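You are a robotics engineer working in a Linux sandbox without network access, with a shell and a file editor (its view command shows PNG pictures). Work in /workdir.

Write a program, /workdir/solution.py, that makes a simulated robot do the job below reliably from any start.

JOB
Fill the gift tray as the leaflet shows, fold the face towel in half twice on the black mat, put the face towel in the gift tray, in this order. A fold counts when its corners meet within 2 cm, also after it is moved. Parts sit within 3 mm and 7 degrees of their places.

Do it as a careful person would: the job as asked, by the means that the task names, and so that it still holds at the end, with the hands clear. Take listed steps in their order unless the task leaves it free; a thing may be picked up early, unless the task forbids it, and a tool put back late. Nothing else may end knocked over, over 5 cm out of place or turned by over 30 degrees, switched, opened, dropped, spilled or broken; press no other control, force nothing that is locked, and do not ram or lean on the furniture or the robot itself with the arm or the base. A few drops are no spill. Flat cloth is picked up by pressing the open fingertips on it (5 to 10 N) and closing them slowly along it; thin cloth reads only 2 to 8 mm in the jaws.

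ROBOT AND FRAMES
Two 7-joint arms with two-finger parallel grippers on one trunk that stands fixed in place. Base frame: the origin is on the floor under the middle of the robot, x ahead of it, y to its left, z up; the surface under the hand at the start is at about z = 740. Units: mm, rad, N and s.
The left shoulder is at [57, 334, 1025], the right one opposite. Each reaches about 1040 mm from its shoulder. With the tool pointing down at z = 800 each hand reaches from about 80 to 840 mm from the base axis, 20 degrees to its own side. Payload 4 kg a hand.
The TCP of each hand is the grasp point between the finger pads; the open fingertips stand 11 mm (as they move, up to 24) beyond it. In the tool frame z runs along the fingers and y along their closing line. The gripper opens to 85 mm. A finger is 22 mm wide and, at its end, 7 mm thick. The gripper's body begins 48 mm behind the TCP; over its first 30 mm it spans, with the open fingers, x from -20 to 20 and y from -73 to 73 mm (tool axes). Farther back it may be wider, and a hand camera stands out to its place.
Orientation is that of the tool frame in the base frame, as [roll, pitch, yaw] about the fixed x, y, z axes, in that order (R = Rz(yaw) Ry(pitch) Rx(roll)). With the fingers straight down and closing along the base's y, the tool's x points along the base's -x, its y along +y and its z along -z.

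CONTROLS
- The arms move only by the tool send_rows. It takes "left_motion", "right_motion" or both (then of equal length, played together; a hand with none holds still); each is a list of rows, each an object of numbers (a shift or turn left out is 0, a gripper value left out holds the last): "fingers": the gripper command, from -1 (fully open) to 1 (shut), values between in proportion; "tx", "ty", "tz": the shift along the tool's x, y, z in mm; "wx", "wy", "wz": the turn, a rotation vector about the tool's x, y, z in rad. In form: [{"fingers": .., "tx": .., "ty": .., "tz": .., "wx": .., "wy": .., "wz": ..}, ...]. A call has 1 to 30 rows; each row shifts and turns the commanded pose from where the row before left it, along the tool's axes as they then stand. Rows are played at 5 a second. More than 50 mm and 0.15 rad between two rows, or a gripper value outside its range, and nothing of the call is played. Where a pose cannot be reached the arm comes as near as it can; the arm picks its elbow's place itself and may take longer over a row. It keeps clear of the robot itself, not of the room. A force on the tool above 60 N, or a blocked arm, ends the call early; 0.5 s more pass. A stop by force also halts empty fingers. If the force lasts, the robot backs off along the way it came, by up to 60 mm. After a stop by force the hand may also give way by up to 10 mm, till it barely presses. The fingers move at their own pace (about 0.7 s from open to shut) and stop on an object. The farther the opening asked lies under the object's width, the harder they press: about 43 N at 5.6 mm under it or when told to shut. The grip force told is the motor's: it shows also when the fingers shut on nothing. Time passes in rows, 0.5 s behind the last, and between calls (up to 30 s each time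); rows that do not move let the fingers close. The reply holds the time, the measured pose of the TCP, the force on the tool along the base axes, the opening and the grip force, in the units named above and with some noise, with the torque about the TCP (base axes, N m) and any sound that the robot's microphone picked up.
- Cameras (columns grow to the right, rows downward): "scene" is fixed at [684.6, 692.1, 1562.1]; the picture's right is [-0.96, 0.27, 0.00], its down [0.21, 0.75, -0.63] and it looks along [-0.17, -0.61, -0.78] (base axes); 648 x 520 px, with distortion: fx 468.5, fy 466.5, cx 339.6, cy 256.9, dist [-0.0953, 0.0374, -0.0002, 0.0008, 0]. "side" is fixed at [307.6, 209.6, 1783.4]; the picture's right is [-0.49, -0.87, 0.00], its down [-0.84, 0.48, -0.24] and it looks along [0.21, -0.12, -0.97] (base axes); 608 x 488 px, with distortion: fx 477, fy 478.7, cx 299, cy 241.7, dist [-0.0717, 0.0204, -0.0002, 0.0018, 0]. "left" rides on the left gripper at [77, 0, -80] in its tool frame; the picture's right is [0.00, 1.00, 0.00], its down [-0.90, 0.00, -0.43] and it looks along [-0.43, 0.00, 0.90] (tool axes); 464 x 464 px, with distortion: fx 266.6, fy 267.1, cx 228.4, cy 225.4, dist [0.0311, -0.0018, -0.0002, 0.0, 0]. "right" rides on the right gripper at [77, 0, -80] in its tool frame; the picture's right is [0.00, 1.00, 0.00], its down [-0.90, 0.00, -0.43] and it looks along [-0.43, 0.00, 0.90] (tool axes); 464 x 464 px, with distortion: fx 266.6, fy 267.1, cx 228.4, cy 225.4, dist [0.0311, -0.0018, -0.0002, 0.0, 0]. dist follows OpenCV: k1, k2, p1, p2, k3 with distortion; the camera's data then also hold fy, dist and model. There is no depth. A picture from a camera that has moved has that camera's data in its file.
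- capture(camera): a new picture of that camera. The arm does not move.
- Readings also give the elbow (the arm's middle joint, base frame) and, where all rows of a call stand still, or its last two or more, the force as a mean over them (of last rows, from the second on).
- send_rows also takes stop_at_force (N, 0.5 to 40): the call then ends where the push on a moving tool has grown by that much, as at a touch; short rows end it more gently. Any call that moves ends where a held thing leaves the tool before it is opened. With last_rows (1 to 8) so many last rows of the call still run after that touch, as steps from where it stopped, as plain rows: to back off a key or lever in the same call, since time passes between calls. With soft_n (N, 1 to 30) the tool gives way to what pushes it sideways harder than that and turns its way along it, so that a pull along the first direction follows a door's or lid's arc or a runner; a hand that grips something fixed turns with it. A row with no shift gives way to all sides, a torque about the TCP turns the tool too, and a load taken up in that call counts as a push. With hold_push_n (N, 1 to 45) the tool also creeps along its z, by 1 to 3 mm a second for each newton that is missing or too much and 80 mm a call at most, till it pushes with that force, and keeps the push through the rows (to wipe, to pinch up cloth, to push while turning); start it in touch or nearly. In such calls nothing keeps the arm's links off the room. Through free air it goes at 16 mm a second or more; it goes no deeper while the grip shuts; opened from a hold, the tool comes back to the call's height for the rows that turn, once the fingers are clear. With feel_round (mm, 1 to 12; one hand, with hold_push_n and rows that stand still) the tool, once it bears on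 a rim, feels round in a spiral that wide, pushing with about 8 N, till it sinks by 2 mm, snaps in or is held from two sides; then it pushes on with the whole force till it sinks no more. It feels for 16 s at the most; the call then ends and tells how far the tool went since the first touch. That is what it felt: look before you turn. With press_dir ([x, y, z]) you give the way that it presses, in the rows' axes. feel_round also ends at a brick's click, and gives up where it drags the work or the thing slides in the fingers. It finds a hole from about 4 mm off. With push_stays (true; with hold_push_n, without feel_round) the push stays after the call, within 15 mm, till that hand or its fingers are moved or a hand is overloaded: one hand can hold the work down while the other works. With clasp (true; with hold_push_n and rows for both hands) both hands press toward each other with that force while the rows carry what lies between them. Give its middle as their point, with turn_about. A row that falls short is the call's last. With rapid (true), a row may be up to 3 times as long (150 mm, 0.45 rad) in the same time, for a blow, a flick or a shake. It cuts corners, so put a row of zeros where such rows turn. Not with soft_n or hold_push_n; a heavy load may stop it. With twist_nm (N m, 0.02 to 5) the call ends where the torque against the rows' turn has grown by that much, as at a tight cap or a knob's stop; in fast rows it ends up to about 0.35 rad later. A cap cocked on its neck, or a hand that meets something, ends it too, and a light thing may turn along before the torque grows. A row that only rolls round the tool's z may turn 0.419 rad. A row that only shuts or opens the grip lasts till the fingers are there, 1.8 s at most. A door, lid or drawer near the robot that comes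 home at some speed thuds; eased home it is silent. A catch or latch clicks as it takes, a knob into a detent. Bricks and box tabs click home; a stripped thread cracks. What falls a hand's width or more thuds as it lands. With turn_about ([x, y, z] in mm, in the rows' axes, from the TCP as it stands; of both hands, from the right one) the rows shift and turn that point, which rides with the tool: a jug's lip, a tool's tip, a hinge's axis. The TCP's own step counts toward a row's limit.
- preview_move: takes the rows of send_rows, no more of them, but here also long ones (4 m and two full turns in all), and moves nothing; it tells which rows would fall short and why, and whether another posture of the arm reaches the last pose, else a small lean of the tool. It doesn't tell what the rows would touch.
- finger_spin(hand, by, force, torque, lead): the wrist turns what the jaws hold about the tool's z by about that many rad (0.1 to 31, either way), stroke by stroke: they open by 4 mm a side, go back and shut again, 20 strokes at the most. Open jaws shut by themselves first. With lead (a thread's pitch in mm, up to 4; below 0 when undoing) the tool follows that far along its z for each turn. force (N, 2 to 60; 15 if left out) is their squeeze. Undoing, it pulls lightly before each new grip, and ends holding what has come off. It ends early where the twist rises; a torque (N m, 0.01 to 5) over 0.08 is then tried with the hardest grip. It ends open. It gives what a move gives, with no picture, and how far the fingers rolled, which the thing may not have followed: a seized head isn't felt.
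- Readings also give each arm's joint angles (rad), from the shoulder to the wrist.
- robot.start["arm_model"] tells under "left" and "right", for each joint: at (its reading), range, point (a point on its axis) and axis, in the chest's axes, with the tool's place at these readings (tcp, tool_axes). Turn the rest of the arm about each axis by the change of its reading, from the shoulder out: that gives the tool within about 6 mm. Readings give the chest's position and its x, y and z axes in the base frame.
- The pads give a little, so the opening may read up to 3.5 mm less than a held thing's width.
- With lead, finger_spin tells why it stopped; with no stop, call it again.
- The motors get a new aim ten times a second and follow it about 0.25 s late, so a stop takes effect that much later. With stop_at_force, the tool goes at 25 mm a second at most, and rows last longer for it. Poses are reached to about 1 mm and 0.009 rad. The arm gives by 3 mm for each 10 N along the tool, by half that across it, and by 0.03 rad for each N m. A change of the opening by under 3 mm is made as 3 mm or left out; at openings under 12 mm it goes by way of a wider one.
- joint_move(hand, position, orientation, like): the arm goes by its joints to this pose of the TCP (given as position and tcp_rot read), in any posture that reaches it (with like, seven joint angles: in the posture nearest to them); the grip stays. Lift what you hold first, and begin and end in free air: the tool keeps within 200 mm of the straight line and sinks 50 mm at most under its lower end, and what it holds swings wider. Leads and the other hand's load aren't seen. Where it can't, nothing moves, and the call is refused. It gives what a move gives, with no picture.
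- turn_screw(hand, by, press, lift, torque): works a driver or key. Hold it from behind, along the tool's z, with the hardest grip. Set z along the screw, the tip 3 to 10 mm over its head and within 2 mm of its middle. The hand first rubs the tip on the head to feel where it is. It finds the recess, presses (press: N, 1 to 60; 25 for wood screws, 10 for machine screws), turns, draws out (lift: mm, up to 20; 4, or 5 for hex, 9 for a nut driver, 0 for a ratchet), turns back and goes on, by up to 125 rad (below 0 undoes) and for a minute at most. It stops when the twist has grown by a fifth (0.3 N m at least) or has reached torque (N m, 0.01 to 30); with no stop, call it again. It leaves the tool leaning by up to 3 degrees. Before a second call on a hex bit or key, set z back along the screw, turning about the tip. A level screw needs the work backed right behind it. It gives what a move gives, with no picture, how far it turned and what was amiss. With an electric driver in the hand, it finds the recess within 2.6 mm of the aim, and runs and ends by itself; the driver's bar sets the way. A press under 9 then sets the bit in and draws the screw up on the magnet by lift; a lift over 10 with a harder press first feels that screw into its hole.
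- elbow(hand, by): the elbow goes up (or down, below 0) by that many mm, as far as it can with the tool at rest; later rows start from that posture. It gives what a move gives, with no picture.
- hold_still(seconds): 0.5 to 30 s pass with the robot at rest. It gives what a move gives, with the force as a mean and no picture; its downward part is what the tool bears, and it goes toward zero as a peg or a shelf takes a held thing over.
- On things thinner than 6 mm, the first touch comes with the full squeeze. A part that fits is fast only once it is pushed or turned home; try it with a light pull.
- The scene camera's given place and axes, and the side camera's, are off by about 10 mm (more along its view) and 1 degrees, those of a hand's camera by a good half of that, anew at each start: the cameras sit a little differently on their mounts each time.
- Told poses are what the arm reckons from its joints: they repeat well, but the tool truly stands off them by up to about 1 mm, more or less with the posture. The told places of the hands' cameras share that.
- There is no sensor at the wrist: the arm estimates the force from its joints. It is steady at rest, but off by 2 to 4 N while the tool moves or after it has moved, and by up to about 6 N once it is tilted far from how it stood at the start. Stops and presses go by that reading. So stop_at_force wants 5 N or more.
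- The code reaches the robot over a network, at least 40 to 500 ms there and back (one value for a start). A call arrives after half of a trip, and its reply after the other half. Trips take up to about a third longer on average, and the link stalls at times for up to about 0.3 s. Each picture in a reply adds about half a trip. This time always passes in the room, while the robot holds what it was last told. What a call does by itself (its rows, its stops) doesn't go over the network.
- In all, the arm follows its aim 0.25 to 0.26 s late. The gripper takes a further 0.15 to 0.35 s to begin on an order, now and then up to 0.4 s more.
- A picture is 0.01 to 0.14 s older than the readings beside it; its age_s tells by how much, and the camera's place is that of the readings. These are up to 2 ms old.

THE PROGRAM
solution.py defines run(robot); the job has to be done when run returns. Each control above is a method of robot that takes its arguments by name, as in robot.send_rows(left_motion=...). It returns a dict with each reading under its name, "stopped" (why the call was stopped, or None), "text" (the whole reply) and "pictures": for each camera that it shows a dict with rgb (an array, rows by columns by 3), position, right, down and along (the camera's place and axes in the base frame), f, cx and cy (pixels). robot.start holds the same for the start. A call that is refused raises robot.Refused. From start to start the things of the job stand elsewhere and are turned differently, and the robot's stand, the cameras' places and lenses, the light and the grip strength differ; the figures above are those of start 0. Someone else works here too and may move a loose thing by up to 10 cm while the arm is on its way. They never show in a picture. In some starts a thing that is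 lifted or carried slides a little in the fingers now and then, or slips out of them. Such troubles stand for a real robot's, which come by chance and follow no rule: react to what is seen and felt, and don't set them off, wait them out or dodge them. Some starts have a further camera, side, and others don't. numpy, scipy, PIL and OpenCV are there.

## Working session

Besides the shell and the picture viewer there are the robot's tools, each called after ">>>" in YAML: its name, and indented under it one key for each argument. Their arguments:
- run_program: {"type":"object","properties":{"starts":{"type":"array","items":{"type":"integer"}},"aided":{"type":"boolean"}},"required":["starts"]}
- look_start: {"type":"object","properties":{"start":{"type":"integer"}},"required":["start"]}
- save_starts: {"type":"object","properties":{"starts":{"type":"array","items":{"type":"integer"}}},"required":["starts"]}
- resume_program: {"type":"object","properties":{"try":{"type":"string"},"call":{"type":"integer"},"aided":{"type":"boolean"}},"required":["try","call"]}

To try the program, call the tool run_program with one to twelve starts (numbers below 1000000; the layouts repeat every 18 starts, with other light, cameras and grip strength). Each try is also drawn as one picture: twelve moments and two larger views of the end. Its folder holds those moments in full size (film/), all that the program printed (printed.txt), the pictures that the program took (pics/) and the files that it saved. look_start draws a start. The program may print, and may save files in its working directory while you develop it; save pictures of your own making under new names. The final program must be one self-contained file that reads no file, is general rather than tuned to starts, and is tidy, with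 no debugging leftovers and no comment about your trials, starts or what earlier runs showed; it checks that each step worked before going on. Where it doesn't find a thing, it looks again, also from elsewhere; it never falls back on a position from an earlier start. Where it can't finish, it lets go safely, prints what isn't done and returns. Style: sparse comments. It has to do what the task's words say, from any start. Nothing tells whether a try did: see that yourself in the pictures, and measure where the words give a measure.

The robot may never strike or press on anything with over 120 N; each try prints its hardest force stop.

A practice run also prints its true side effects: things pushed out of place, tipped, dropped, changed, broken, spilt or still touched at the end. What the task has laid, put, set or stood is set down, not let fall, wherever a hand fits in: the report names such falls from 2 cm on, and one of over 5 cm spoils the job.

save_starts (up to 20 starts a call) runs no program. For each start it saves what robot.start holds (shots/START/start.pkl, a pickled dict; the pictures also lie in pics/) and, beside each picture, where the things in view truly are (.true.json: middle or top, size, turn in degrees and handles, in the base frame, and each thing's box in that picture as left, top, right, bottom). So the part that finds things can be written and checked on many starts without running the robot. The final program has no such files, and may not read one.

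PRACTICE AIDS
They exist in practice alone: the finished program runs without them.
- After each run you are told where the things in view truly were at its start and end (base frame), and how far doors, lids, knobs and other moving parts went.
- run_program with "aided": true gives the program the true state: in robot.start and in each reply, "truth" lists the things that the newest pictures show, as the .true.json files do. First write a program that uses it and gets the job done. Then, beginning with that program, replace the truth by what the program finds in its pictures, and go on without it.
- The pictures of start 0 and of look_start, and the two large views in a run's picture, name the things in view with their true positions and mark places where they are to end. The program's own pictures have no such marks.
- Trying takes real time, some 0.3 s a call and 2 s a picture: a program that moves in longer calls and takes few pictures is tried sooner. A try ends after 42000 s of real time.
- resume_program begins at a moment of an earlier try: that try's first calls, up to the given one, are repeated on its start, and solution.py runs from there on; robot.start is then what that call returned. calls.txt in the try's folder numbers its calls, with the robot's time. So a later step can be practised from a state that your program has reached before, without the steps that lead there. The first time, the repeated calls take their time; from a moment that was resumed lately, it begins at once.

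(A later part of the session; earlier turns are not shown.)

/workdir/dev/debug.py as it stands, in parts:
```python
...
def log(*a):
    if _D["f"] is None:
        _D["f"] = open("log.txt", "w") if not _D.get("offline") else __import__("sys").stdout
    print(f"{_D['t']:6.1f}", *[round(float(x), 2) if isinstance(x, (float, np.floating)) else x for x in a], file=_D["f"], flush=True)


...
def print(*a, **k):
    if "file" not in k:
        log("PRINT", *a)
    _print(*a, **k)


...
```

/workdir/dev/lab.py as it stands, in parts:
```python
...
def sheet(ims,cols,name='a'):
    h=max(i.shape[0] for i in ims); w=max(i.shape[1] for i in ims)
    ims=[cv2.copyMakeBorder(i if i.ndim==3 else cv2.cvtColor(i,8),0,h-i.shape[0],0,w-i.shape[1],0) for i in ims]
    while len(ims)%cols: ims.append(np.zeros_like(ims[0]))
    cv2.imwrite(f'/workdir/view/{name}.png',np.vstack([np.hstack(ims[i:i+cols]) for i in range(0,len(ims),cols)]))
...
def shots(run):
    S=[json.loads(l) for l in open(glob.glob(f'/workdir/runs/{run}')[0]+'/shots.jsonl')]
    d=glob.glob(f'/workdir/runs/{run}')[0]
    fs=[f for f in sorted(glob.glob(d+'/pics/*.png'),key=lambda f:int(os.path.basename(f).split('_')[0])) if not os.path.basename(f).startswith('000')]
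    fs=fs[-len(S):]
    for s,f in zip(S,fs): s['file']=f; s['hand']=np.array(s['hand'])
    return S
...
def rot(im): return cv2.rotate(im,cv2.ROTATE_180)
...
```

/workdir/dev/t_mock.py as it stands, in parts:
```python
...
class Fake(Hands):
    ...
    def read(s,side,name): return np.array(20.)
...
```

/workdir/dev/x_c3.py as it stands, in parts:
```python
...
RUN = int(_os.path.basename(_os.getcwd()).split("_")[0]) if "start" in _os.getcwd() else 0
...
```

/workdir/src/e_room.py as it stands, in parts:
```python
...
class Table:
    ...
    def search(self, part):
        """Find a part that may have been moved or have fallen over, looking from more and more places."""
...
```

View /workdir/view/a.png

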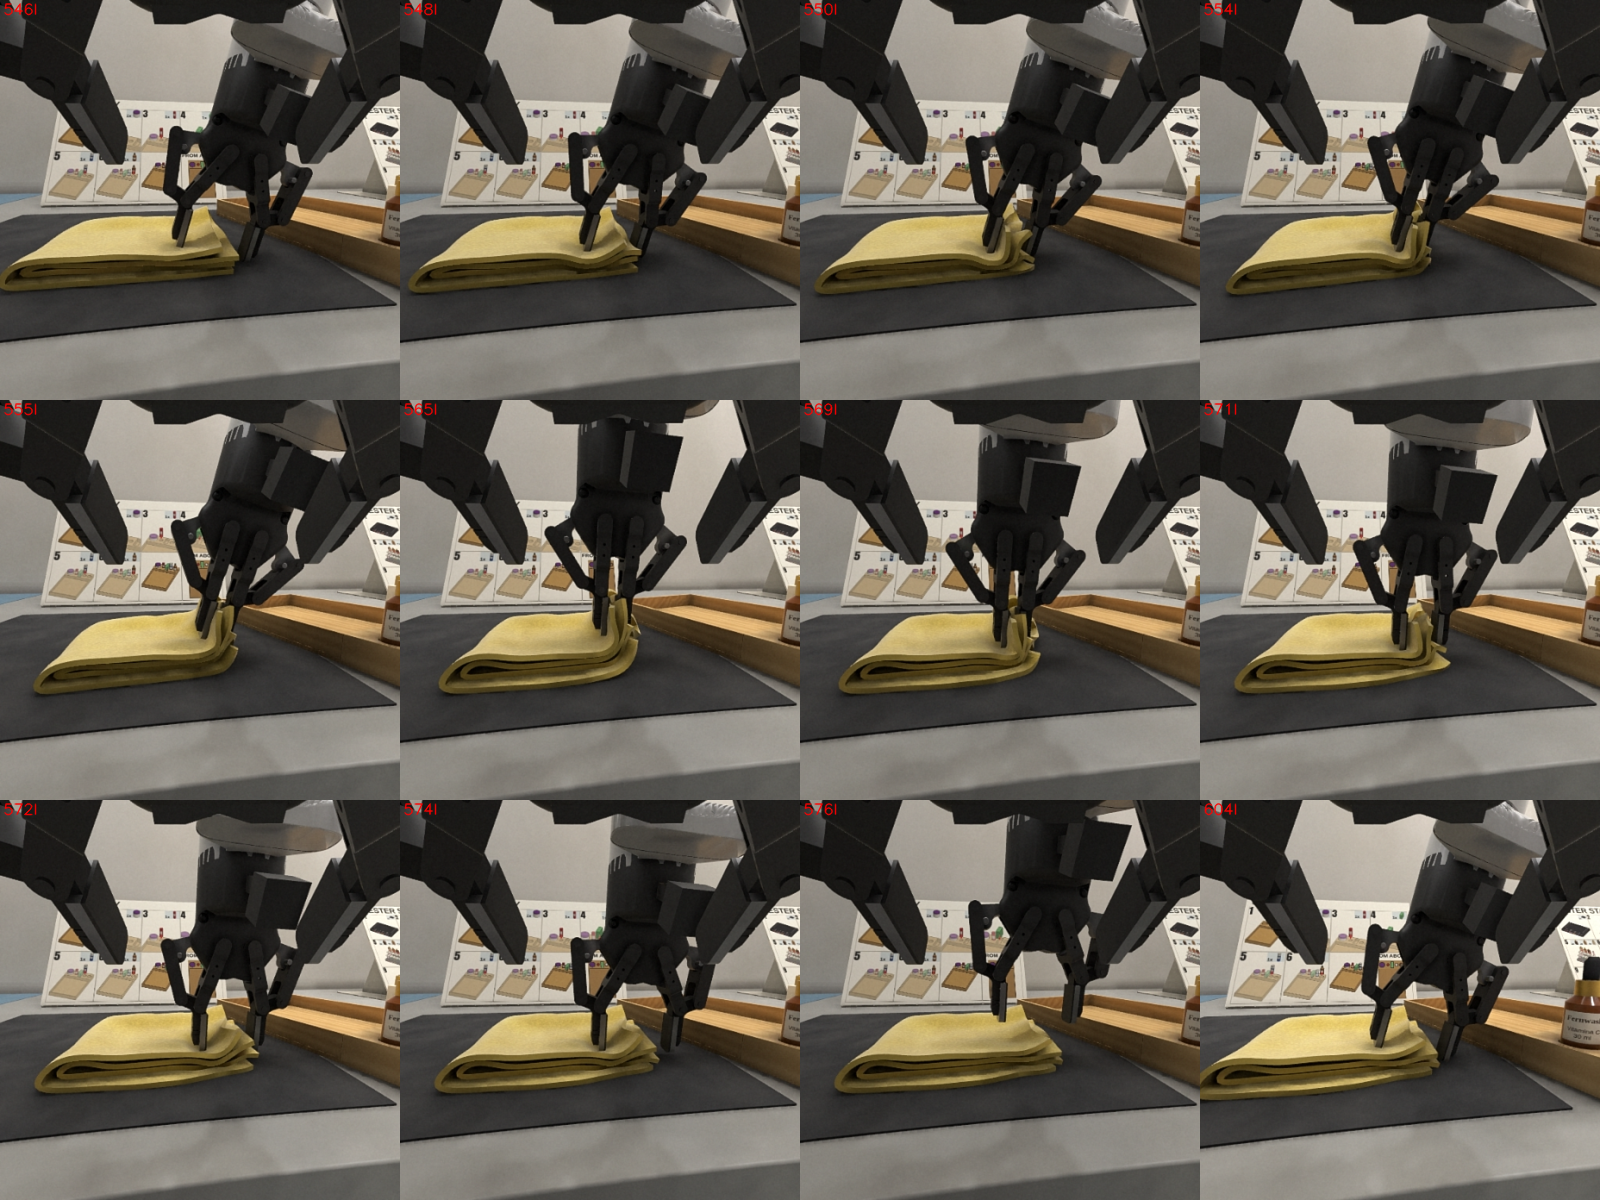

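```bash
cd /workdir && python dev/cyc.py 030 | cut -c1-230; cat dev/cyc.py
```

```text
19  939.7 362/126/127   6, -4  -3,-10 | 185/130/131   0, -5  -1,-12  -4,  1 =13
19 1357.2 362/126/125   5, -1   5, -8 | 182/131/131   0, -1   5, -8   0,  4 =13 | w9.6>8.4 | 181/132/130   3, -6  10,-15   3,  2 =18 bay-12 v0 P5
19 1804.2 366/127/131   7,-11  -6,-16 | 182/129/132   8,-11   7, -9  15, -4 =15 | w12.0>11.2 | 177/135/136   7,-18   9,-20  11,-18 =22 bay-18 v0
19 2195.5 362/127/125   2, -6   2, -5 | 185/131/130  -2, -6   1,-12  -4,  4 =16 | w10.0>8.8 | 183/133/129   1, -1   7,-11   6,  8 =19 bay-11 v0
21  572.6 361/124/127   2, -8  -5,-13 | 183/128/128   2, -8  -3,-11  -1, -2 =11 | w4.4>3.7 | 187/174/137 109,-16   5,120  27,-14 =172 REJ
21  907.5 358/125/125   0, -2  -3, -4 | 181/128/127  -2, -1  -6, -8  -7, 10 =18 | w12.9>10.8 | 179/129/128  -2,  7   1,  0  -2, 14 =14 bay-13 v0 P5
21 1696.4 362/123/126   7, -7  -2,-16 | 182/128/131   5, -8  -5, -7  -4, -1 =11 | w14.7>10.3 | 175/136/126   9, -7   1, -8   5, -2 =11 bay-16 v0
23  495.6 359/126/128   4, -2  -4, -4 | 181/130/128   0, -1  -2, -5  -5, 11 =16 | w13.9>8.9 | 180/132/128   2, -9   1, -8   3,  3 =12 bay-18 v0 P5
23  882.0 362/126/126   6, -5  -1,-10 | 182/130/131   4, -5  -2, -7  -5,  5 =13 | w11.6>8.2 | 188/131/125   3,-24   0,-24  -4, -8 =24 bay-16 v0
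23 1303.0 357/125/126   1, -8  -3, -9 | 181/128/126  -4, -5   3,-12   2,  0 =12 | w12.5>8.2 | 181/127/131   1,-14  10,-16  11, -2 =19 bay-15 v0
23 1837.7 359/125/126   4, -7   3, -8 | 183/131/132   5, -5   4,-12  -3,  0 =14 | w10.6>7.6 | 188/134/127  10, -8   9,-18   6,-10 =21 bay-13 v0
24  632.2 361/123/126   5, -4  -5, -5 | 181/128/129   1, -2   4, -7   2,  9 =16 | w9.2>8.8 | 180/134/154  16,-12  26,-14  28, -1 =29 REJ
24 1135.6 359/128/124  -8, -3   4, -3 | 182/137/128  -8, -3  -9, -9 -17,  9 =20 REJ
24 1555.9 365/122/125   1,-10   1,-14 | 184/128/129   0, -9   4,-16   1, -2 =16 | w11.2>8.8 | 181/128/140   5,-11  18,-16  15,  1 =24 REJ
24 1912.2 365/124/127   2,-10  -1,-12 | 183/128/130   1,-10  -5,-12  -5, -7 =13 | w10.0>8.8 | 182/132/128   0,-10  -6, -5  -7, -2 =10 bay-16 v0 P5
25  980.2 362/125/123   6,-12   2,-19 | 181/129/131   5,-12  -1,-14  -2,-10 =14 | w12.1>10.4 | 175/132/136   9, -9   2, -9  -2, -6 =13 bay-18 v0 P5
25 1427.0 357/124/126   9, -2  -3,-10 | 182/130/131   2, -3   3,-11  -1,  0 =12 | w9.2>7.9 | 188/126/133   0, -6   0,-20  -5,-12 =20 bay-12 v0
25 1906.8 360/125/122   3, -7   1, -7 | 183/130/129  -1, -5  -5, -9  -8,  7 =16 | w10.4>9.2
26  658.5 362/125/126   5, -5   2, -9 | 183/132/130   5, -4   8,-10   2,  5 =16 | w13.6>10.4 | 182/131/132   3,-12  10,-15   8, -2 =18 bay-15 v0 P5
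26 1292.7 362/127/125  -2, -5   4, -3 | 184/131/128  -4, -4   2, -9  -4,  7 =17 | w14.5>9.6 | 181/136/129   3,-12  11,-12   6,  7 =19 bay-19 v0
26 1708.9 365/125/127   2,-13   1,-12 | 183/131/132   3,-10   0,-11   0, -7 =11 | w12.5>10.7 | 181/134/138   7,-10   8,-10  11,-10 =15 REJ
29  564.4 362/126/126   5, -9  -3,-10 | 183/129/130   1, -8  -6,-13  -6, -2 =14 | w13.2>10.8 | 180/132/132   7, -9   1, -6   4,  1 =11 bay-19 v0 P5
29 1001.0 363/126/124   6,-12   0,-14 | 182/129/131   5, -9  -1,-11  -2, -3 =11 | w12.3>11.1 | 174/126/134   8,-13   4,-16   2,-12 =16 bay-19 v0
29 1440.8 363/127/125   6,-12  -1,-17 | 182/128/131   4,-10  -5, -9  -4, -3 =11
30  541.0 365/126/126  12,-11  -4,-14 | 183/127/129  11,-11   0, -9   3, -4 =16 | w6.8>2.9 | 209/137/120 -13,-25 -115, 40 -64,-59 =122 REJ
30  964.1 358/126/124  10, -1  -2, -9 | 181/128/128   7, -2   1, -8   0,  3 =11 | w14.8>9.7 | 179/130/131   9, -5   4, -6   4,  9 =15 bay-12 v0 P5
30 1518.8 361/123/126   0, -9  -6,-12 | 182/125/127  -1, -7   0, -8   1,  4 =12
33  514.2 359/125/128   4, -3  -1, -7 | 180/130/129   0, -3   2, -7   0,  8 =16 | w11.9>8.6 | 182/130/129  -1,-25   4,-24  13,-12 =25 bay-17 v0 P5
33  988.2 362/129/133  18, -5  -8,-20 | 184/131/131  18, -7   3, -9   8, -8 =19 | w11.9>10.1 | 181/134/136  16,-12   2,-16  13,-19 =23 bay-11 v0
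33 1355.1 358/124/125   4, -5   1, -9 | 182/131/131   4, -5   4, -9   0,  4 =14 | w13.0>8.6 | 186/132/126   3,-20   8,-21   4, -4 =23 bay-18 v0
35  514.2 360/125/126   3, -6  -6, -5 | 182/128/128   0, -6  -3,-10  -3,  4 =14 | w12.9>9.2 | 180/132/132   6,-10   5, -9   7, -1 =12 bay-18 v0 P5
35  979.6 359/126/123  -1, -5  -1, -5 | 182/133/128  -2, -3  -9, -6 -12, 11 =17 | w13.3>11.9 | 177/133/130  -2, -3  -8, -3 -15, 15 =22 bay-15 v0
35 1551.3 361/123/128   6, -7  -6,-18 | 182/129/130   3, -7  -2, -7   1, -5 =8 | w13.6>11.2 | 175/129/134   4,-10  -1, -7   0, -5 =11 bay-14 v0
strip 33 median [[4.0, -6.0], [-1.0, -10.0]] sd [[4.4, 3.4], [3.3, 4.7]]
mat 33 median [[1.0, -5.0], [0.0, -9.0], [-2.0, 1.0]] sd [[4.7, 3.1], [4.3, 2.4], [5.4, 5.7]]
tray 28 median [[3.5, -10.0], [4.0, -11.5], [4.5, -2.0]] sd [[20.2, 6.9], [23.3, 26.8], [15.7, 13.5]]
import re,glob,sys,json,numpy as np
run=sys.argv[1]; M=[];T=[];S=[]
tri=lambda l:np.array([list(map(int,m.split())) for m in re.findall(r'\((-?\d+ -?\d+ -?\d+)\)',l)])
f2=lambda a:' '.join('%3d,%3d'%tuple(p[:2]) for p in a)
def dims(l):
    m=re.search(r'\] ([\d.nan]+) \[(.*?)\]',l); return '%.0f/%s'%(float(m[1]),'/'.join('%.0f'%float(x) for x in m[2].split()))
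for f in sorted(glob.glob(f'/workdir/runs/{run}_*/log.txt')):
    s=f.split('start')[-1].split('/')[0]; row='';laid=False
    for l in open(f):
        if ' STRIP ' in l:
            if row: print(row)
            a=tri(l); S.append(a); row=f"{s} {l.split()[0]:>6} {dims(l)} {f2(a)}"; laid=False
        elif '   laid' in l: laid=True
        elif 'pinch right' in l: w=re.search(r' w (\S+)',l)[1]
        elif 'hanging' in l: row+=f" | w{w}>{l.split()[2]}"
        elif ' PACKET ' in l:
            a=tri(l); (T if laid else M).append(a); row+=f" | {dims(l)} {f2(a)} ={l.split()[-1]}"
        elif 'out of bay' in l: row+=f" bay{float(l.split()[4]):.0f}"
        elif 'corners do not meet' in l or 'hangs over' in l: row+=' REJ'
        elif 'DONE' in l: row+=' v'+l.split()[-1]
        elif 'POCKETS' in l: row+=' P'+l.split()[-1]
    if row: print(row)
for n,a in (('strip',S),('mat',M),('tray',T)):
    a=np.array(a); print(n,len(a),'median',np.median(a,0)[:,:2].tolist(),'sd',a.std(0)[:,:2].round(1).tolist())
```

```bash
cd /workdir && cat dev/x_c2.py | head -120
```

```text
def layers():
    """corners relative to the bottom layer's, bottom to top"""
    t = _D["truth"]["face towel"]; c = np.array(t["own_corners"])
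    if "order" not in _D:
        pair = {0: (0, 1, 2, 3), 1: (1, 0, 3, 2), 2: (2, 3, 0, 1), 3: (3, 2, 1, 0)}
        _D["order"] = list(pair[int(c[:, 2].argmin())])
    c = c[_D["order"]]
    d = norm(c[:, None, :2] - c[None, :, :2])
    return f"{c[0].astype(int)} " + " ".join(str((p - c[0]).astype(int)) for p in c[1:]) + f" max {d.max():.0f}"


def seen(cloth, tag, watcher=None):
    if watcher:
        cloth.hands.look(watcher)
    else:
        towel_truth(cloth.hands)
    log(tag, {s: round(cloth.hands.width(s), 1) for s in cloth.trail}, layers())


def tilted(q, by):
    return q + np.r_[0, 0, 0, 0, by]


def carry_test(cloth, side, packet, kind, tilt, opening, inner, aside, watcher):
    hands = cloth.hands
    line, back, left = folded_axes(packet)
    corner = line - PINCH_LINE * back - packet.reach(line, -left) * left
    if kind == "end":
        way, r = left, packet.width(line, left) - inner
        place = corner + aside * back + (inner - opening / 2) * way
    else:
        way = heading(angle_of(left) - aside)
        r, place = 205 - inner, corner + (inner - opening / 2) * way
    cloth.pinch(side, Pinch(place, across(way), opening, 5, tilt * way))
    seen(cloth, "pinched", watcher)
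    start = hands.pose(side)

    def over(x, z):
        return shifted(raised(start, z), x * way)

    cloth.move({side: [over(0.7 * r * (1 - np.cos(a)), r * np.sin(a)) for a in (0.4, 0.8, 1.2)] + [over(r + 18, r + 60)]}, 20)
    seen(cloth, "hanging", watcher)
    cloth.move({side: [over(r + 18, r + 15), over(r - 35, r - 12), over(0.4 * r, 0.6 * r)]}, 14)
    seen(cloth, "landing", watcher)
    cloth.move({side: [over(15, 40), over(0, 18)]}, 14)
    cloth.move({side: over(0, -12)}, 4, stop_at_force=5)
    log("down", hands.pose(side)[2] - start[2], hands.read(side, "ft_force"))
    seen(cloth, "laid", watcher)
    here, shares, cloth.trail = hands.pose(side), np.arange(1, 15) / 14, {}
    more = inner + 12 - hands.width(side)
    closing = turn_of(here)[:, 1] * np.sign(turn_of(here)[:2, 1] @ way)
    hands.play({side: [here - np.r_[closing * more / 2 * share, 0, 0, 0] * [1, 1, 0, 1, 1, 1] for share in shares]}, {side: hands.width(side) + more * shares}, hold_push_n=5)
    seen(cloth, "opened", watcher)
    hands.move({side: shifted(raised(hands.pose(side), 30), -10 * way)}, step=8)
    hands.move({side: raised(hands.pose(side), 80)})
    seen(cloth, "released", watcher)


def run(robot):
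    hands, table = restored(robot)
    cloth = Cloth(table)
    packet = cloth.outline("left", 758)
    log("before", layers())
    for side, *args in TESTS:
        c = packet.centre
        other = OTHER[side]
        hands.travel({other: hand_at(np.r_[c + (-185, -20), 850], -0.2, 0.95)}, 900, {other: OPEN}, 80)
        log("TEST", args)
        carry_test(cloth, side, packet, *args, other)
        hands.travel({"right": pose(c + (-100, -330), 950, -0.3)}, 950, slack=80)
        packet = cloth.overview(c + (40, 0), 1010, 758, "left")
        log("after", packet.axes()[1], layers())


TESTS = [("right", "end", 0.28, 60.0, 52.0, 36.0), ("right", "diag", 0.28, 62.0, 56.0, 0.7)]
```

```bash
cd /workdir && cat > dev/car.py <<'EOF'
import re,glob,sys
for f in sorted(glob.glob(f'/workdir/runs/{sys.argv[1]}*/log.txt')):
    L=open(f).read().split('\n')
    for i,l in enumerate(L):
        if '   pinched' in l:
            print('--',f.split('start')[-1].split('/')[0],l.split()[0])
            j=max(k for k in range(i) if ' PACKET ' in L[k])
            print('  mat    ',re.search(r'\[[ \d-]+\] \(.*',L[j])[0])
            for m in L[j+1:i+14]:
                if 'pinch right' in m: print('  ',m[10:100])
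                for tag in ('pinched','hanging','laid','PACKET'):
                    if ' '+tag+' ' in m:
                        r=re.search(r'\[[ \d-]+\] \(.*',m); print('  %-7s'%tag,r and r[0])
                if 'pressed' in m: print('  ',m[10:100])
                if ' PACKET ' in m: break
EOF
python dev/car.py 030_start23; python dev/car.py 030_start33
```

```text
-- 23 545.2
  mat     [459 -32 745] (0 -1 7) (-2 -5 12) (-5 11 23) MAX 16
   pinch right [489.9 -21.3 770. ] [0.   0.28] 773.8 w 13.9 38.0 gap 24.56
  pinched [469 -24 745] (2 -4 5) (-2 -5 40) (-10 13 40) MAX 21
  hanging [ 584 -233 1005] (-11 -22 12) (-15 -18 44) (-26 -24 45) MAX 35
  laid    [ 698 -208  763] (-12 -17 7) (-22 -15 38) (-32 -20 37) MAX 38
   pressed [ 666.8  -202.1   787.3    -4.46   -0.03   -0.01] 8.9 [ 1.7 -0.9  6.5]
  PACKET  [ 710 -219  749] (2 -9 5) (1 -8 16) (3 3 28) MAX 12
-- 23 932.5
  mat     [454 -23 745] (4 -5 5) (-2 -7 10) (-5 5 18) MAX 13
   pinch right [484.9 -15.6 770. ] [0.   0.28] 775.3 w 11.6 34.6 gap 32.42
  pinched [462 -16 751] (1 3 4) (-2 -5 17) (-8 15 34) MAX 21
  hanging [ 580 -254 1009] (-7 -2 9) (-6 -6 27) (-22 -4 39) MAX 22
  laid    [ 690 -221  763] (-5 -4 10) (-8 -10 26) (-26 -6 35) MAX 27
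   pressed [ 668.3  -200.    787.7    -4.46   -0.04   -0.01] 8.2 [1.2 0.5 5.4]
  PACKET  [ 696 -220  749] (3 -24 0) (0 -24 7) (-4 -8 19) MAX 24
-- 23 1344.9
  mat     [444 -27 745] (-4 -5 8) (3 -12 15) (2 0 19) MAX 12
   pinch right [479.3 -23.3 769.9] [-0.01  0.28] 773.4 w 12.5 30.3 gap 26.25
  pinched [453 -28 754] (-2 -5 14) (2 -5 23) (-2 19 31) MAX 24
  hanging [ 578 -263 1013] (-5 1 23) (-10 4 30) (-19 6 33) MAX 20
  laid    [ 692 -230  766] (-12 -3 22) (-18 1 29) (-28 3 29) MAX 28
   pressed [ 669.4  -199.9   786.9    -4.46   -0.05   -0.01] 8.2 [0.3 0.2 6.6]
  PACKET  [ 702 -233  749] (1 -14 6) (10 -16 9) (11 -2 20) MAX 19
-- 23 1886.7
  mat     [455 -29 746] (5 -5 4) (4 -12 10) (-3 0 22) MAX 14
   pinch right [487.  -27.  769.9] [0.   0.28] 776.4 w 10.6 34.8 gap 23.27
  pinched [463 -31 758] (5 4 7) (14 2 22) (-2 9 30) MAX 17
  hanging [ 577 -256 1015] (1 9 4) (-3 8 25) (-8 3 36) MAX 11
  laid    [ 703 -221  755] (-17 2 19) (-23 2 38) (-29 -4 47) MAX 29
   pressed [ 670.4  -200.1   789.2    -4.46   -0.04   -0.01] 7.6 [-0.1  0.3  6.5]
  PACKET  [ 704 -222  749] (10 -8 2) (9 -18 9) (6 -10 18) MAX 21
-- 33 557.6
  mat     [ 369 -128  745] (0 -3 7) (2 -7 12) (0 8 20) MAX 16
   pinch right [ 402.6 -116.5  769.4] [-0.02  0.28] 774.6 w 11.9 23.2 gap 22.07
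  pinched [ 376 -119  750] (4 -7 4) (5 -8 21) (-1 9 37) MAX 18
  hanging [ 484 -392 1013] (4 1 9) (1 9 27) (-9 4 40) MAX 13
  laid    [ 563 -302  765] (4 1 7) (-2 3 26) (-12 -2 36) MAX 16
   pressed [ 534.4  -289.1   785.9    -3.88   -0.03   -0.04] 8.6 [0.  2.3 6.5]
  PACKET  [ 571 -294  765] (-1 -25 1) (4 -24 12) (13 -12 27) MAX 25
-- 33 1034.6
  mat     [ 350 -120  745] (18 -7 6) (3 -9 10) (8 -8 19) MAX 19
   pinch right [ 386.1 -114.4  769.3] [-0.    0.28] 772.9 w 11.9 23.1 gap 37.47
  pinched [ 358 -122  745] (13 10 11) (-3 6 18) (3 10 51) MAX 16
  hanging [ 494 -387 1013] (-19 3 9) (-3 0 23) (-17 5 50) MAX 19
  laid    [ 571 -294  761] (-19 -2 8) (-5 -6 23) (-21 -4 48) MAX 21
   pressed [ 535.5  -285.9   782.7    -3.88   -0.03   -0.03] 10.1 [ 0.  -0.3  6.3]
  PACKET  [ 578 -287  750] (16 -12 10) (2 -16 21) (13 -19 34) MAX 23
-- 33 1400.3
  mat     [ 339 -114  748] (4 -5 4) (4 -9 9) (0 4 22) MAX 14
   pinch right [ 372.4 -108.8  769.3] [0.01 0.28] 774.0 w 13.0 31.9 gap 49.44
  pinched [ 346 -109  751] (3 -4 4) (6 -1 34) (-1 15 35) MAX 19
  hanging [ 491 -390 1019] (-1 11 3) (-14 13 34) (-13 2 33) MAX 19
  laid    [ 571 -299  765] (-4 8 5) (-20 7 35) (-19 -3 32) MAX 21
   pressed [ 536.8  -283.2   784.7    -3.87   -0.03   -0.04] 8.6 [1.  1.4 7.1]
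  PACKET  [ 580 -285  751] (3 -20 0) (8 -21 10) (4 -4 24) MAX 23
```

```bash
cd /workdir && sed -n 1,200p dev/x_carry.py | grep -v '^$' | head -90; for r in 025 026 027 028; do echo == $r; grep -v overview runs/${r}_start13/log.txt | cut -c1-130 | head -40; done
```

```text
import os as _os
START = int(_os.getcwd().split("start")[-1]) if "start" in _os.getcwd() else 0
def trial(self, kind):
    cloth, hands, table = self.cloth, self.hands, self.table
    packet = cloth.overview(self.place + (40, 0), 1010, 758, "left")
    self.place = packet.centre
    log("BEFORE", kind, packet.axes()[1], fold_truth())
    line, back, left = folded_axes(packet)
    middle = packet.box().mean(0)
    corner = line - PINCH_LINE * back - packet.reach(line, -left) * left
    diag = unit(back + left)
    pinch = {"end": Pinch(line - (packet.reach(line, -left) - 22) * left, -back, 56.0, 5, 0.28 * left),
             "long": Pinch(middle, left, 75.0, 5),
             "long50": Pinch(middle, left, 54.0, 5),
             "short": Pinch(middle, -back, 75.0, 5),
             "diag": Pinch(middle, unit(corner - middle), 70.0, 5),
             "tip": Pinch(corner + 42 * diag, -diag, 56.0, 5)}[kind]
    side = "right" if kind == "end" else "left"
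    table.make_room(side, pinch.place, packet.centre)
    cloth.pinch(side, pinch)
    log("   pinched", towel_truth(hands), fold_truth())
    start = hands.pose(side)
    if kind in ("end", "tip"):
        way = left if kind == "end" else diag
        up = [shifted(raised(start, 150 * np.sin(angle)), 130 * (1 - np.cos(angle)) * way) for angle in (0.4, 0.8, 1.2)]
        cloth.move({side: up + [shifted(raised(start, 280), 110 * way)]}, 20)
        log("   hanging", hands.width(side), towel_truth(hands), fold_truth())
        cloth.move({side: [shifted(raised(start, 175), 110 * way)] + [shifted(raised(start, 16 + 135 * np.cos(a)), 136 * (1 - np.sin(a)) * way) for a in np.linspace(0.3, PI / 2, 5)]}, 14)
        log("   laid", hands.read(side, "ft_force"), towel_truth(hands), fold_truth())
        cloth.release(side, towards=-left if kind == "end" else (0, 0))
    else:
        cloth.move({side: raised(start, 160)}, 14)
        log("   hanging", hands.width(side), towel_truth(hands), fold_truth())
        cloth.move({side: raised(start, 70)}, 20)
        cloth.move({side: raised(start, 6)}, 6)
        log("   laid", hands.read(side, "ft_force"), towel_truth(hands), fold_truth())
        cloth.trail.clear()
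        hands.grip({side: min(pinch.opening + 8, OPEN)}, 14)
        hands.move({side: raised(hands.pose(side), 36)}, step=10)
        hands.move({side: raised(hands.pose(side), 80)})
def _finish(self):
    self.table.refresh()
    self.table.cloth = np.zeros((0, 2))
    t0 = _D["t"]
    while self.folds < 2:
        if _D["t"] > t0 + 420:
            return
        try:
            self.advance()
        except Trouble as trouble:
            print("face towel:", trouble)
            self.cloth.let_go()
    kinds = ["long", "short", "diag", "tip", "long50", "end"]
    kind = kinds[START % 6]
    for k in range(3):
        try:
            trial(self, kind)
        except Trouble as trouble:
            print("trial:", trouble)
            self.cloth.release(*self.cloth.trail)
    packet = self.cloth.overview(self.place + (40, 0), 1010, 758, "left")
    log("BEFORE", "-", packet.axes()[1], fold_truth())
Folder.finish = _finish
_advance = Filler.advance
def _adv(self, part, unsure):
    if _D["t"] > 800:
        self.table.filled.append(part)
        return
    return _advance(self, part, unsure)
Filler.advance = _adv
== 025
 566.0 before [467  60 745] [11 -4  6] [  5 -13  11] [ 9 -3 22] max 14
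 570.1 TEST ('closed', 0.28, 56.0, 24.0)
 584.8    pinch left [524.6 215.3 770.4] [ 0.01 -0.28] 773.1 w 12.8 23.2
 584.8 pinched {'left': 12.8} [470  73 745] [11 -4  6] [  5 -12  11] [ 9 -2 23] max 13
 587.0 rising {'left': 11.2} [477 106 745] [10 -5  6] [  3 -13  11] [ 6 -6 18] max 13
 589.5 hanging {'left': 11.2} [510 120 816] [  5 -26  12] [ -5 -38  16] [-15 -46  35] max 48
 593.0 landing {'left': 11.2} [505 128 745] [  0 -38   3] [ -4 -47   3] [-12 -40  18] max 47
 596.2 laid {'left': 11.2} [505 127 745] [  0 -29  21] [ -3 -33  28] [-11 -16  33] max 33
 602.9 released {} [505 125 745] [  2 -29  21] [ -1 -34  28] [-10 -17  34] max 34
 614.3 after [130.1 178.3] [505 125 745] [  2 -29  21] [ -1 -34  28] [-10 -17  34] max 34
 618.3 TEST ('closed', 0.28, 56.0, 24.0)
 635.2    pinch left [523.6 257.7 770.2] [ 0.07 -0.27] 774.0 w 13.2 16.3
 635.2 pinched {'left': 13.2} [504 104 745] [1 1 6] [ 0 -4 12] [-9 12 22] max 18
 637.3 rising {'left': 10.8} [497 126 745] [1 2 6] [ 0 -3 11] [-8 10 17] max 15
 639.8 hanging {'left': 10.8} [493 158 810] [  5 -26  15] [ 15 -44  24] [  6 -52  50] max 52
 643.0 landing {'left': 10.8} [496 131 745] [  4 -11   4] [  8 -10   9] [-6  2 19] max 18
 645.7 laid {'left': 10.8} [496 131 745] [  4 -10   7] [ 8 -7 13] [-8 10 22] max 23
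 651.5 released {} [496 130 745] [  5 -11   7] [ 9 -7 13] [-8  9 21] max 24
 663.3 after [132.52 182.84] [496 130 745] [  5 -11   7] [ 9 -7 13] [-8  9 21] max 24
== 026
 566.0 before [467  60 745] [11 -4  6] [  5 -13  11] [ 9 -3 22] max 14
 569.0 TEST ['corner', 0.3, 56.0, 22.0, 1.0, -12]
 581.7    pinch right [521.1  64.4 772.5] [-0.02  0.3 ] 774.3 w 9.9 20.3
 581.7 pinched {'right': 9.9} [483  56 763] [11 -3 -3] [ 7 -7 17] [ 5 12 28] max 19
 584.2 rising {'right': 9.2} [475  80 859] [15  0  9] [11 17 27] [11 33 22] max 35
 586.7 hanging {'right': 8.4} [479 170 958] [12 -3  9] [ 0 12 26] [ 0 29 22] max 34
 589.7 landing {'right': 8.4} [477  95 873] [14 -4  9] [ 9 15 28] [ 9 30 22] max 34
 592.6 laid {'right': 7.7} [482  65 774] [13 -8  2] [  7 -13  12] [ 9  4 31] max 17
 600.9 released {} [472  69 767] [17 18 25] [23 73 12] [37 94  3] max 101
 607.9 after [150.36 143.36] [472  69 767] [17 18 25] [23 73 12] [37 94  3] max 101
 611.2 TEST ['corner', 0.3, 56.0, 22.0, 0.0, -12]
 630.7    pinch right [525.6  37.  801.3] [0.03 0.3 ] 778.8 w 6.8 13.2
 630.7 pinched {'right': 6.8} [476  71 777] [23 14 19] [21 70  2] [33 93 -6] max 99
 632.5 rising {'right': 4.8} [483  99 791] [18 12 -4] [ 12  49 -12] [ 24  67 -20] max 71
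 634.8 hanging {'right': 4.8} [500 153 863] [ 37  -1 -20] [  -9   47 -114] [   3   63 -118] max 72
 637.5 landing {'right': 4.8} [498 101 780] [ 36   0 -17] [ -7  98 -31] [  5 115 -35] max 119
 639.9 laid {'right': 4.8} [490  82 750] [44 13 11] [  1 117  -1] [ 13 134  -5] max 135
 646.6 released {} [463  58 745] [58 33 12] [ 28 141   4] [ 40 158   0] max 163
 653.9 after [145.41 228.87] [463  58 745] [58 33 12] [ 28 141   4] [ 40 158   0] max 163
== 027
 566.0 before [467  60 745] [11 -4  6] [  5 -13  11] [ 9 -3 22] max 14
 570.5 TEST ['closed', 0.28, 56.0, 24.0, 0.0, 0]
 581.2    pinch left [524.6 215.4 770.1] [ 0.01 -0.28] 773.0 w 14.3 23.6
 581.2 pinched {'left': 14.3} [471  72 745] [11 -3  6] [  5 -12  11] [ 9 -1 23] max 13
 584.9 hanging {'left': 12.8} [493 100 799] [ 16 -20   3] [ 18 -36   4] [  4 -41  24] max 41
 589.4 landing {'left': 12.8} [497  16 765] [10 -6 11] [ 14 -14  18] [-2 -2 23] max 20
 598.4 released {} [481  75 745] [ 17 -15   5] [ 23 -23   8] [ 8 -9 22] max 33
 605.5 after [137.72 189.25] [481  75 745] [ 17 -15   5] [ 23 -23   8] [ 8 -9 22] max 33
 609.9 TEST ['closed', 0.28, 56.0, 24.0, 1.0, 0]
 619.7    pinch left [526.8 224.1 770.4] [ 0.04 -0.28] 773.5 w 16.7 24.2
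 619.7 pinched {'left': 16.7} [479  89 745] [ 17 -14   5] [ 23 -22   9] [ 8 -7 23] max 32
 623.4 hanging {'left': 14.7} [490 143 819] [ 12 -14  -2] [  6 -20  -9] [ -7 -36   9] max 37
 627.8 landing {'left': 14.7} [489 143 745] [ 16 -22   0] [  9 -41   0] [ -5 -41  12] max 42
 639.0 released {} [487 141 745] [ 16 -13   1] [ 13 -36   0] [ -3 -26  15] max 38
 646.3 after [132.5  192.89] [487 141 745] [ 16 -13   1] [ 13 -36   0] [ -3 -26  15] max 38
 650.5 TEST ['closed', 0.28, 56.0, 24.0, 0.0, 0]
 660.5    pinch left [523.8 285.8 770.1] [ 0.04 -0.27] 774.2 w 16.1 22.8
 660.5 pinched {'left': 16.1} [486 155 745] [ 16 -13   1] [ 13 -36   0] [ -3 -26  16] max 38
 664.4 hanging {'left': 15.2} [479 144 832] [ 17 -10  -4] [ 18 -17 -18] [  0 -29   5] max 29
 668.9 landing {'left': 15.2} [481 146 760] [ 17 -10  -5] [ 19 -27 -15] [  0 -30   4] max 33
 678.9 released {} [477 168 745] [ 16 -18   0] [ 23 -50   0] [  5 -40   9] max 55
 686.2 after [133.3  201.91] [477 168 745] [ 16 -18   0] [ 23 -50   0] [  5 -40   9] max 55
 690.2 TEST ['closed', 0.28, 56.0, 24.0, 1.0, 0]
 700.4    pinch left [524.2 302.9 770.2] [ 0.04 -0.28] 775.2 w 12.1 24.6
 700.4 pinched {'left': 12.1} [477 180 745] [ 16 -17   0] [ 25 -48   0] [  6 -35  12] max 54
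 704.2 hanging {'left': 9.9} [477 217 835] [27 -7 -3] [ 13 -10 -22] [ -2 -25  -7] max 34
 709.4 landing {'left': 9.9} [479 210 760] [25 -7 -2] [  8 -31 -15] [ -4 -33  -4] max 39
 719.6 released {} [478 223 745] [24 -8  0] [  7 -48   0] [ -6 -36   7] max 49
 726.8 after [139.91 203.57] [478 223 745] [24 -8  0] [  7 -48   0] [ -6 -36   7] max 49
== 028
 566.0 before [467  60 745] [11 -4  6] [  5 -13  11] [ 9 -3 22] max 14
 569.5 TEST ['end', 0.28, 60.0, 52.0, 36.0]
 580.7    pinch right [503.4  64.4 769.6] [-0.01  0.28] 774.4 w 13.2 18.5
 580.7 pinched {'right': 13.2} [481  60 758] [5 3 6] [ 3 -9  4] [-2  8 30] max 18
 584.5 hanging {'right': 9.9} [473 210 943] [5 4 6] [ 3 -8  3] [-1  7 29] max 16
 588.0 landing {'right': 9.7} [476 114 839] [6 5 6] [ 4 -7  3] [ 0  7 29] max 15
 592.0 down 8.3 [-0.6  0.9  3.8]
 592.0 laid {'right': 9.9} [481  60 767] [6 5 6] [ 4 -7  3] [-1  7 29] max 15
 595.4 opened {} [467  45 745] [15 -6  6] [ 12 -19   6] [15 -8 22] max 22
 598.3 released {} [467  44 745] [16 -6  6] [ 13 -19   6] [15 -9 22] max 23
 605.2 after [140.87 184.92] [467  44 745] [16 -6  6] [ 13 -19   6] [15 -9 22] max 23
 608.6 TEST ['diag', 0.28, 62.0, 56.0, 0.7]
 620.1    pinch right [478.5  43.8 769.7] [0.15 0.23] 774.8 w 9.7 20.1
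 620.1 pinched {'right': 9.7} [474  55 752] [ 14 -12   7] [ 18 -14   9] [ 12 -14  33] max 23
 624.2 hanging {'right': 8.8} [563 195 952] [ 15 -12   7] [ 18 -14   9] [ 12 -14  33] max 23
 627.9 landing {'right': 8.8} [507 106 842] [ 14 -12   8] [ 17 -14   9] [ 11 -15  33] max 22
 631.9 down 4.8 [-1.1  0.6  2.9]
 631.9 laid {'right': 8.8} [475  56 756] [ 14 -12   8] [ 18 -14  10] [ 11 -15  34] max 23
 635.4 opened {} [455  37 746] [ 17 -13   6] [ 16 -23   8] [ 15 -15  26] max 28
 638.2 released {} [455  37 746] [ 17 -13   6] [ 16 -23   8] [ 15 -15  26] max 28
 645.3 after [137.82 188.27] [455  37 746] [ 17 -13   6] [ 16 -23   8] [ 15 -15  26] max 28
```

```bash
cd /workdir && cat > dev/t_zoom.py <<'EOF'
# t_zoom.py RUN:sel  cx cy crop : zoom in raw (rotated) pictures
exec(open('/workdir/dev/lab.py').read())
size=int(os.environ.get('SZ',300)); cols=int(os.environ.get('COLS',5))
run,_,sel=sys.argv[1].partition(':'); cx,cy,crop=map(int,sys.argv[2:5])
S=[s for s in shots(run) if s['side'][0] in os.environ.get('ONLY','l')]
S=eval(f'[S[i] for i in [{sel}]]') if ':' not in sel else eval(f'S[{sel}]')
ims=[]
for s in S:
    im=cv2.getRectSubPix(rot(cv2.imread(s['file'])),(crop,crop),(cx,cy))
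    im=(255*(im/255.)**0.6).astype(np.uint8)
    ims.append(tag(cv2.resize(im,(size,size),interpolation=cv2.INTER_CUBIC),f"{s['t']:.0f}"))
sheet(ims,cols)
EOF
SZ=320 COLS=5 python dev/t_zoom.py 031_start23:0,1,2,3,4,5,6,7,8,9,11,12,13,14,15,16,17,18,19,20 255 270 130
```

```text
(no output)
```

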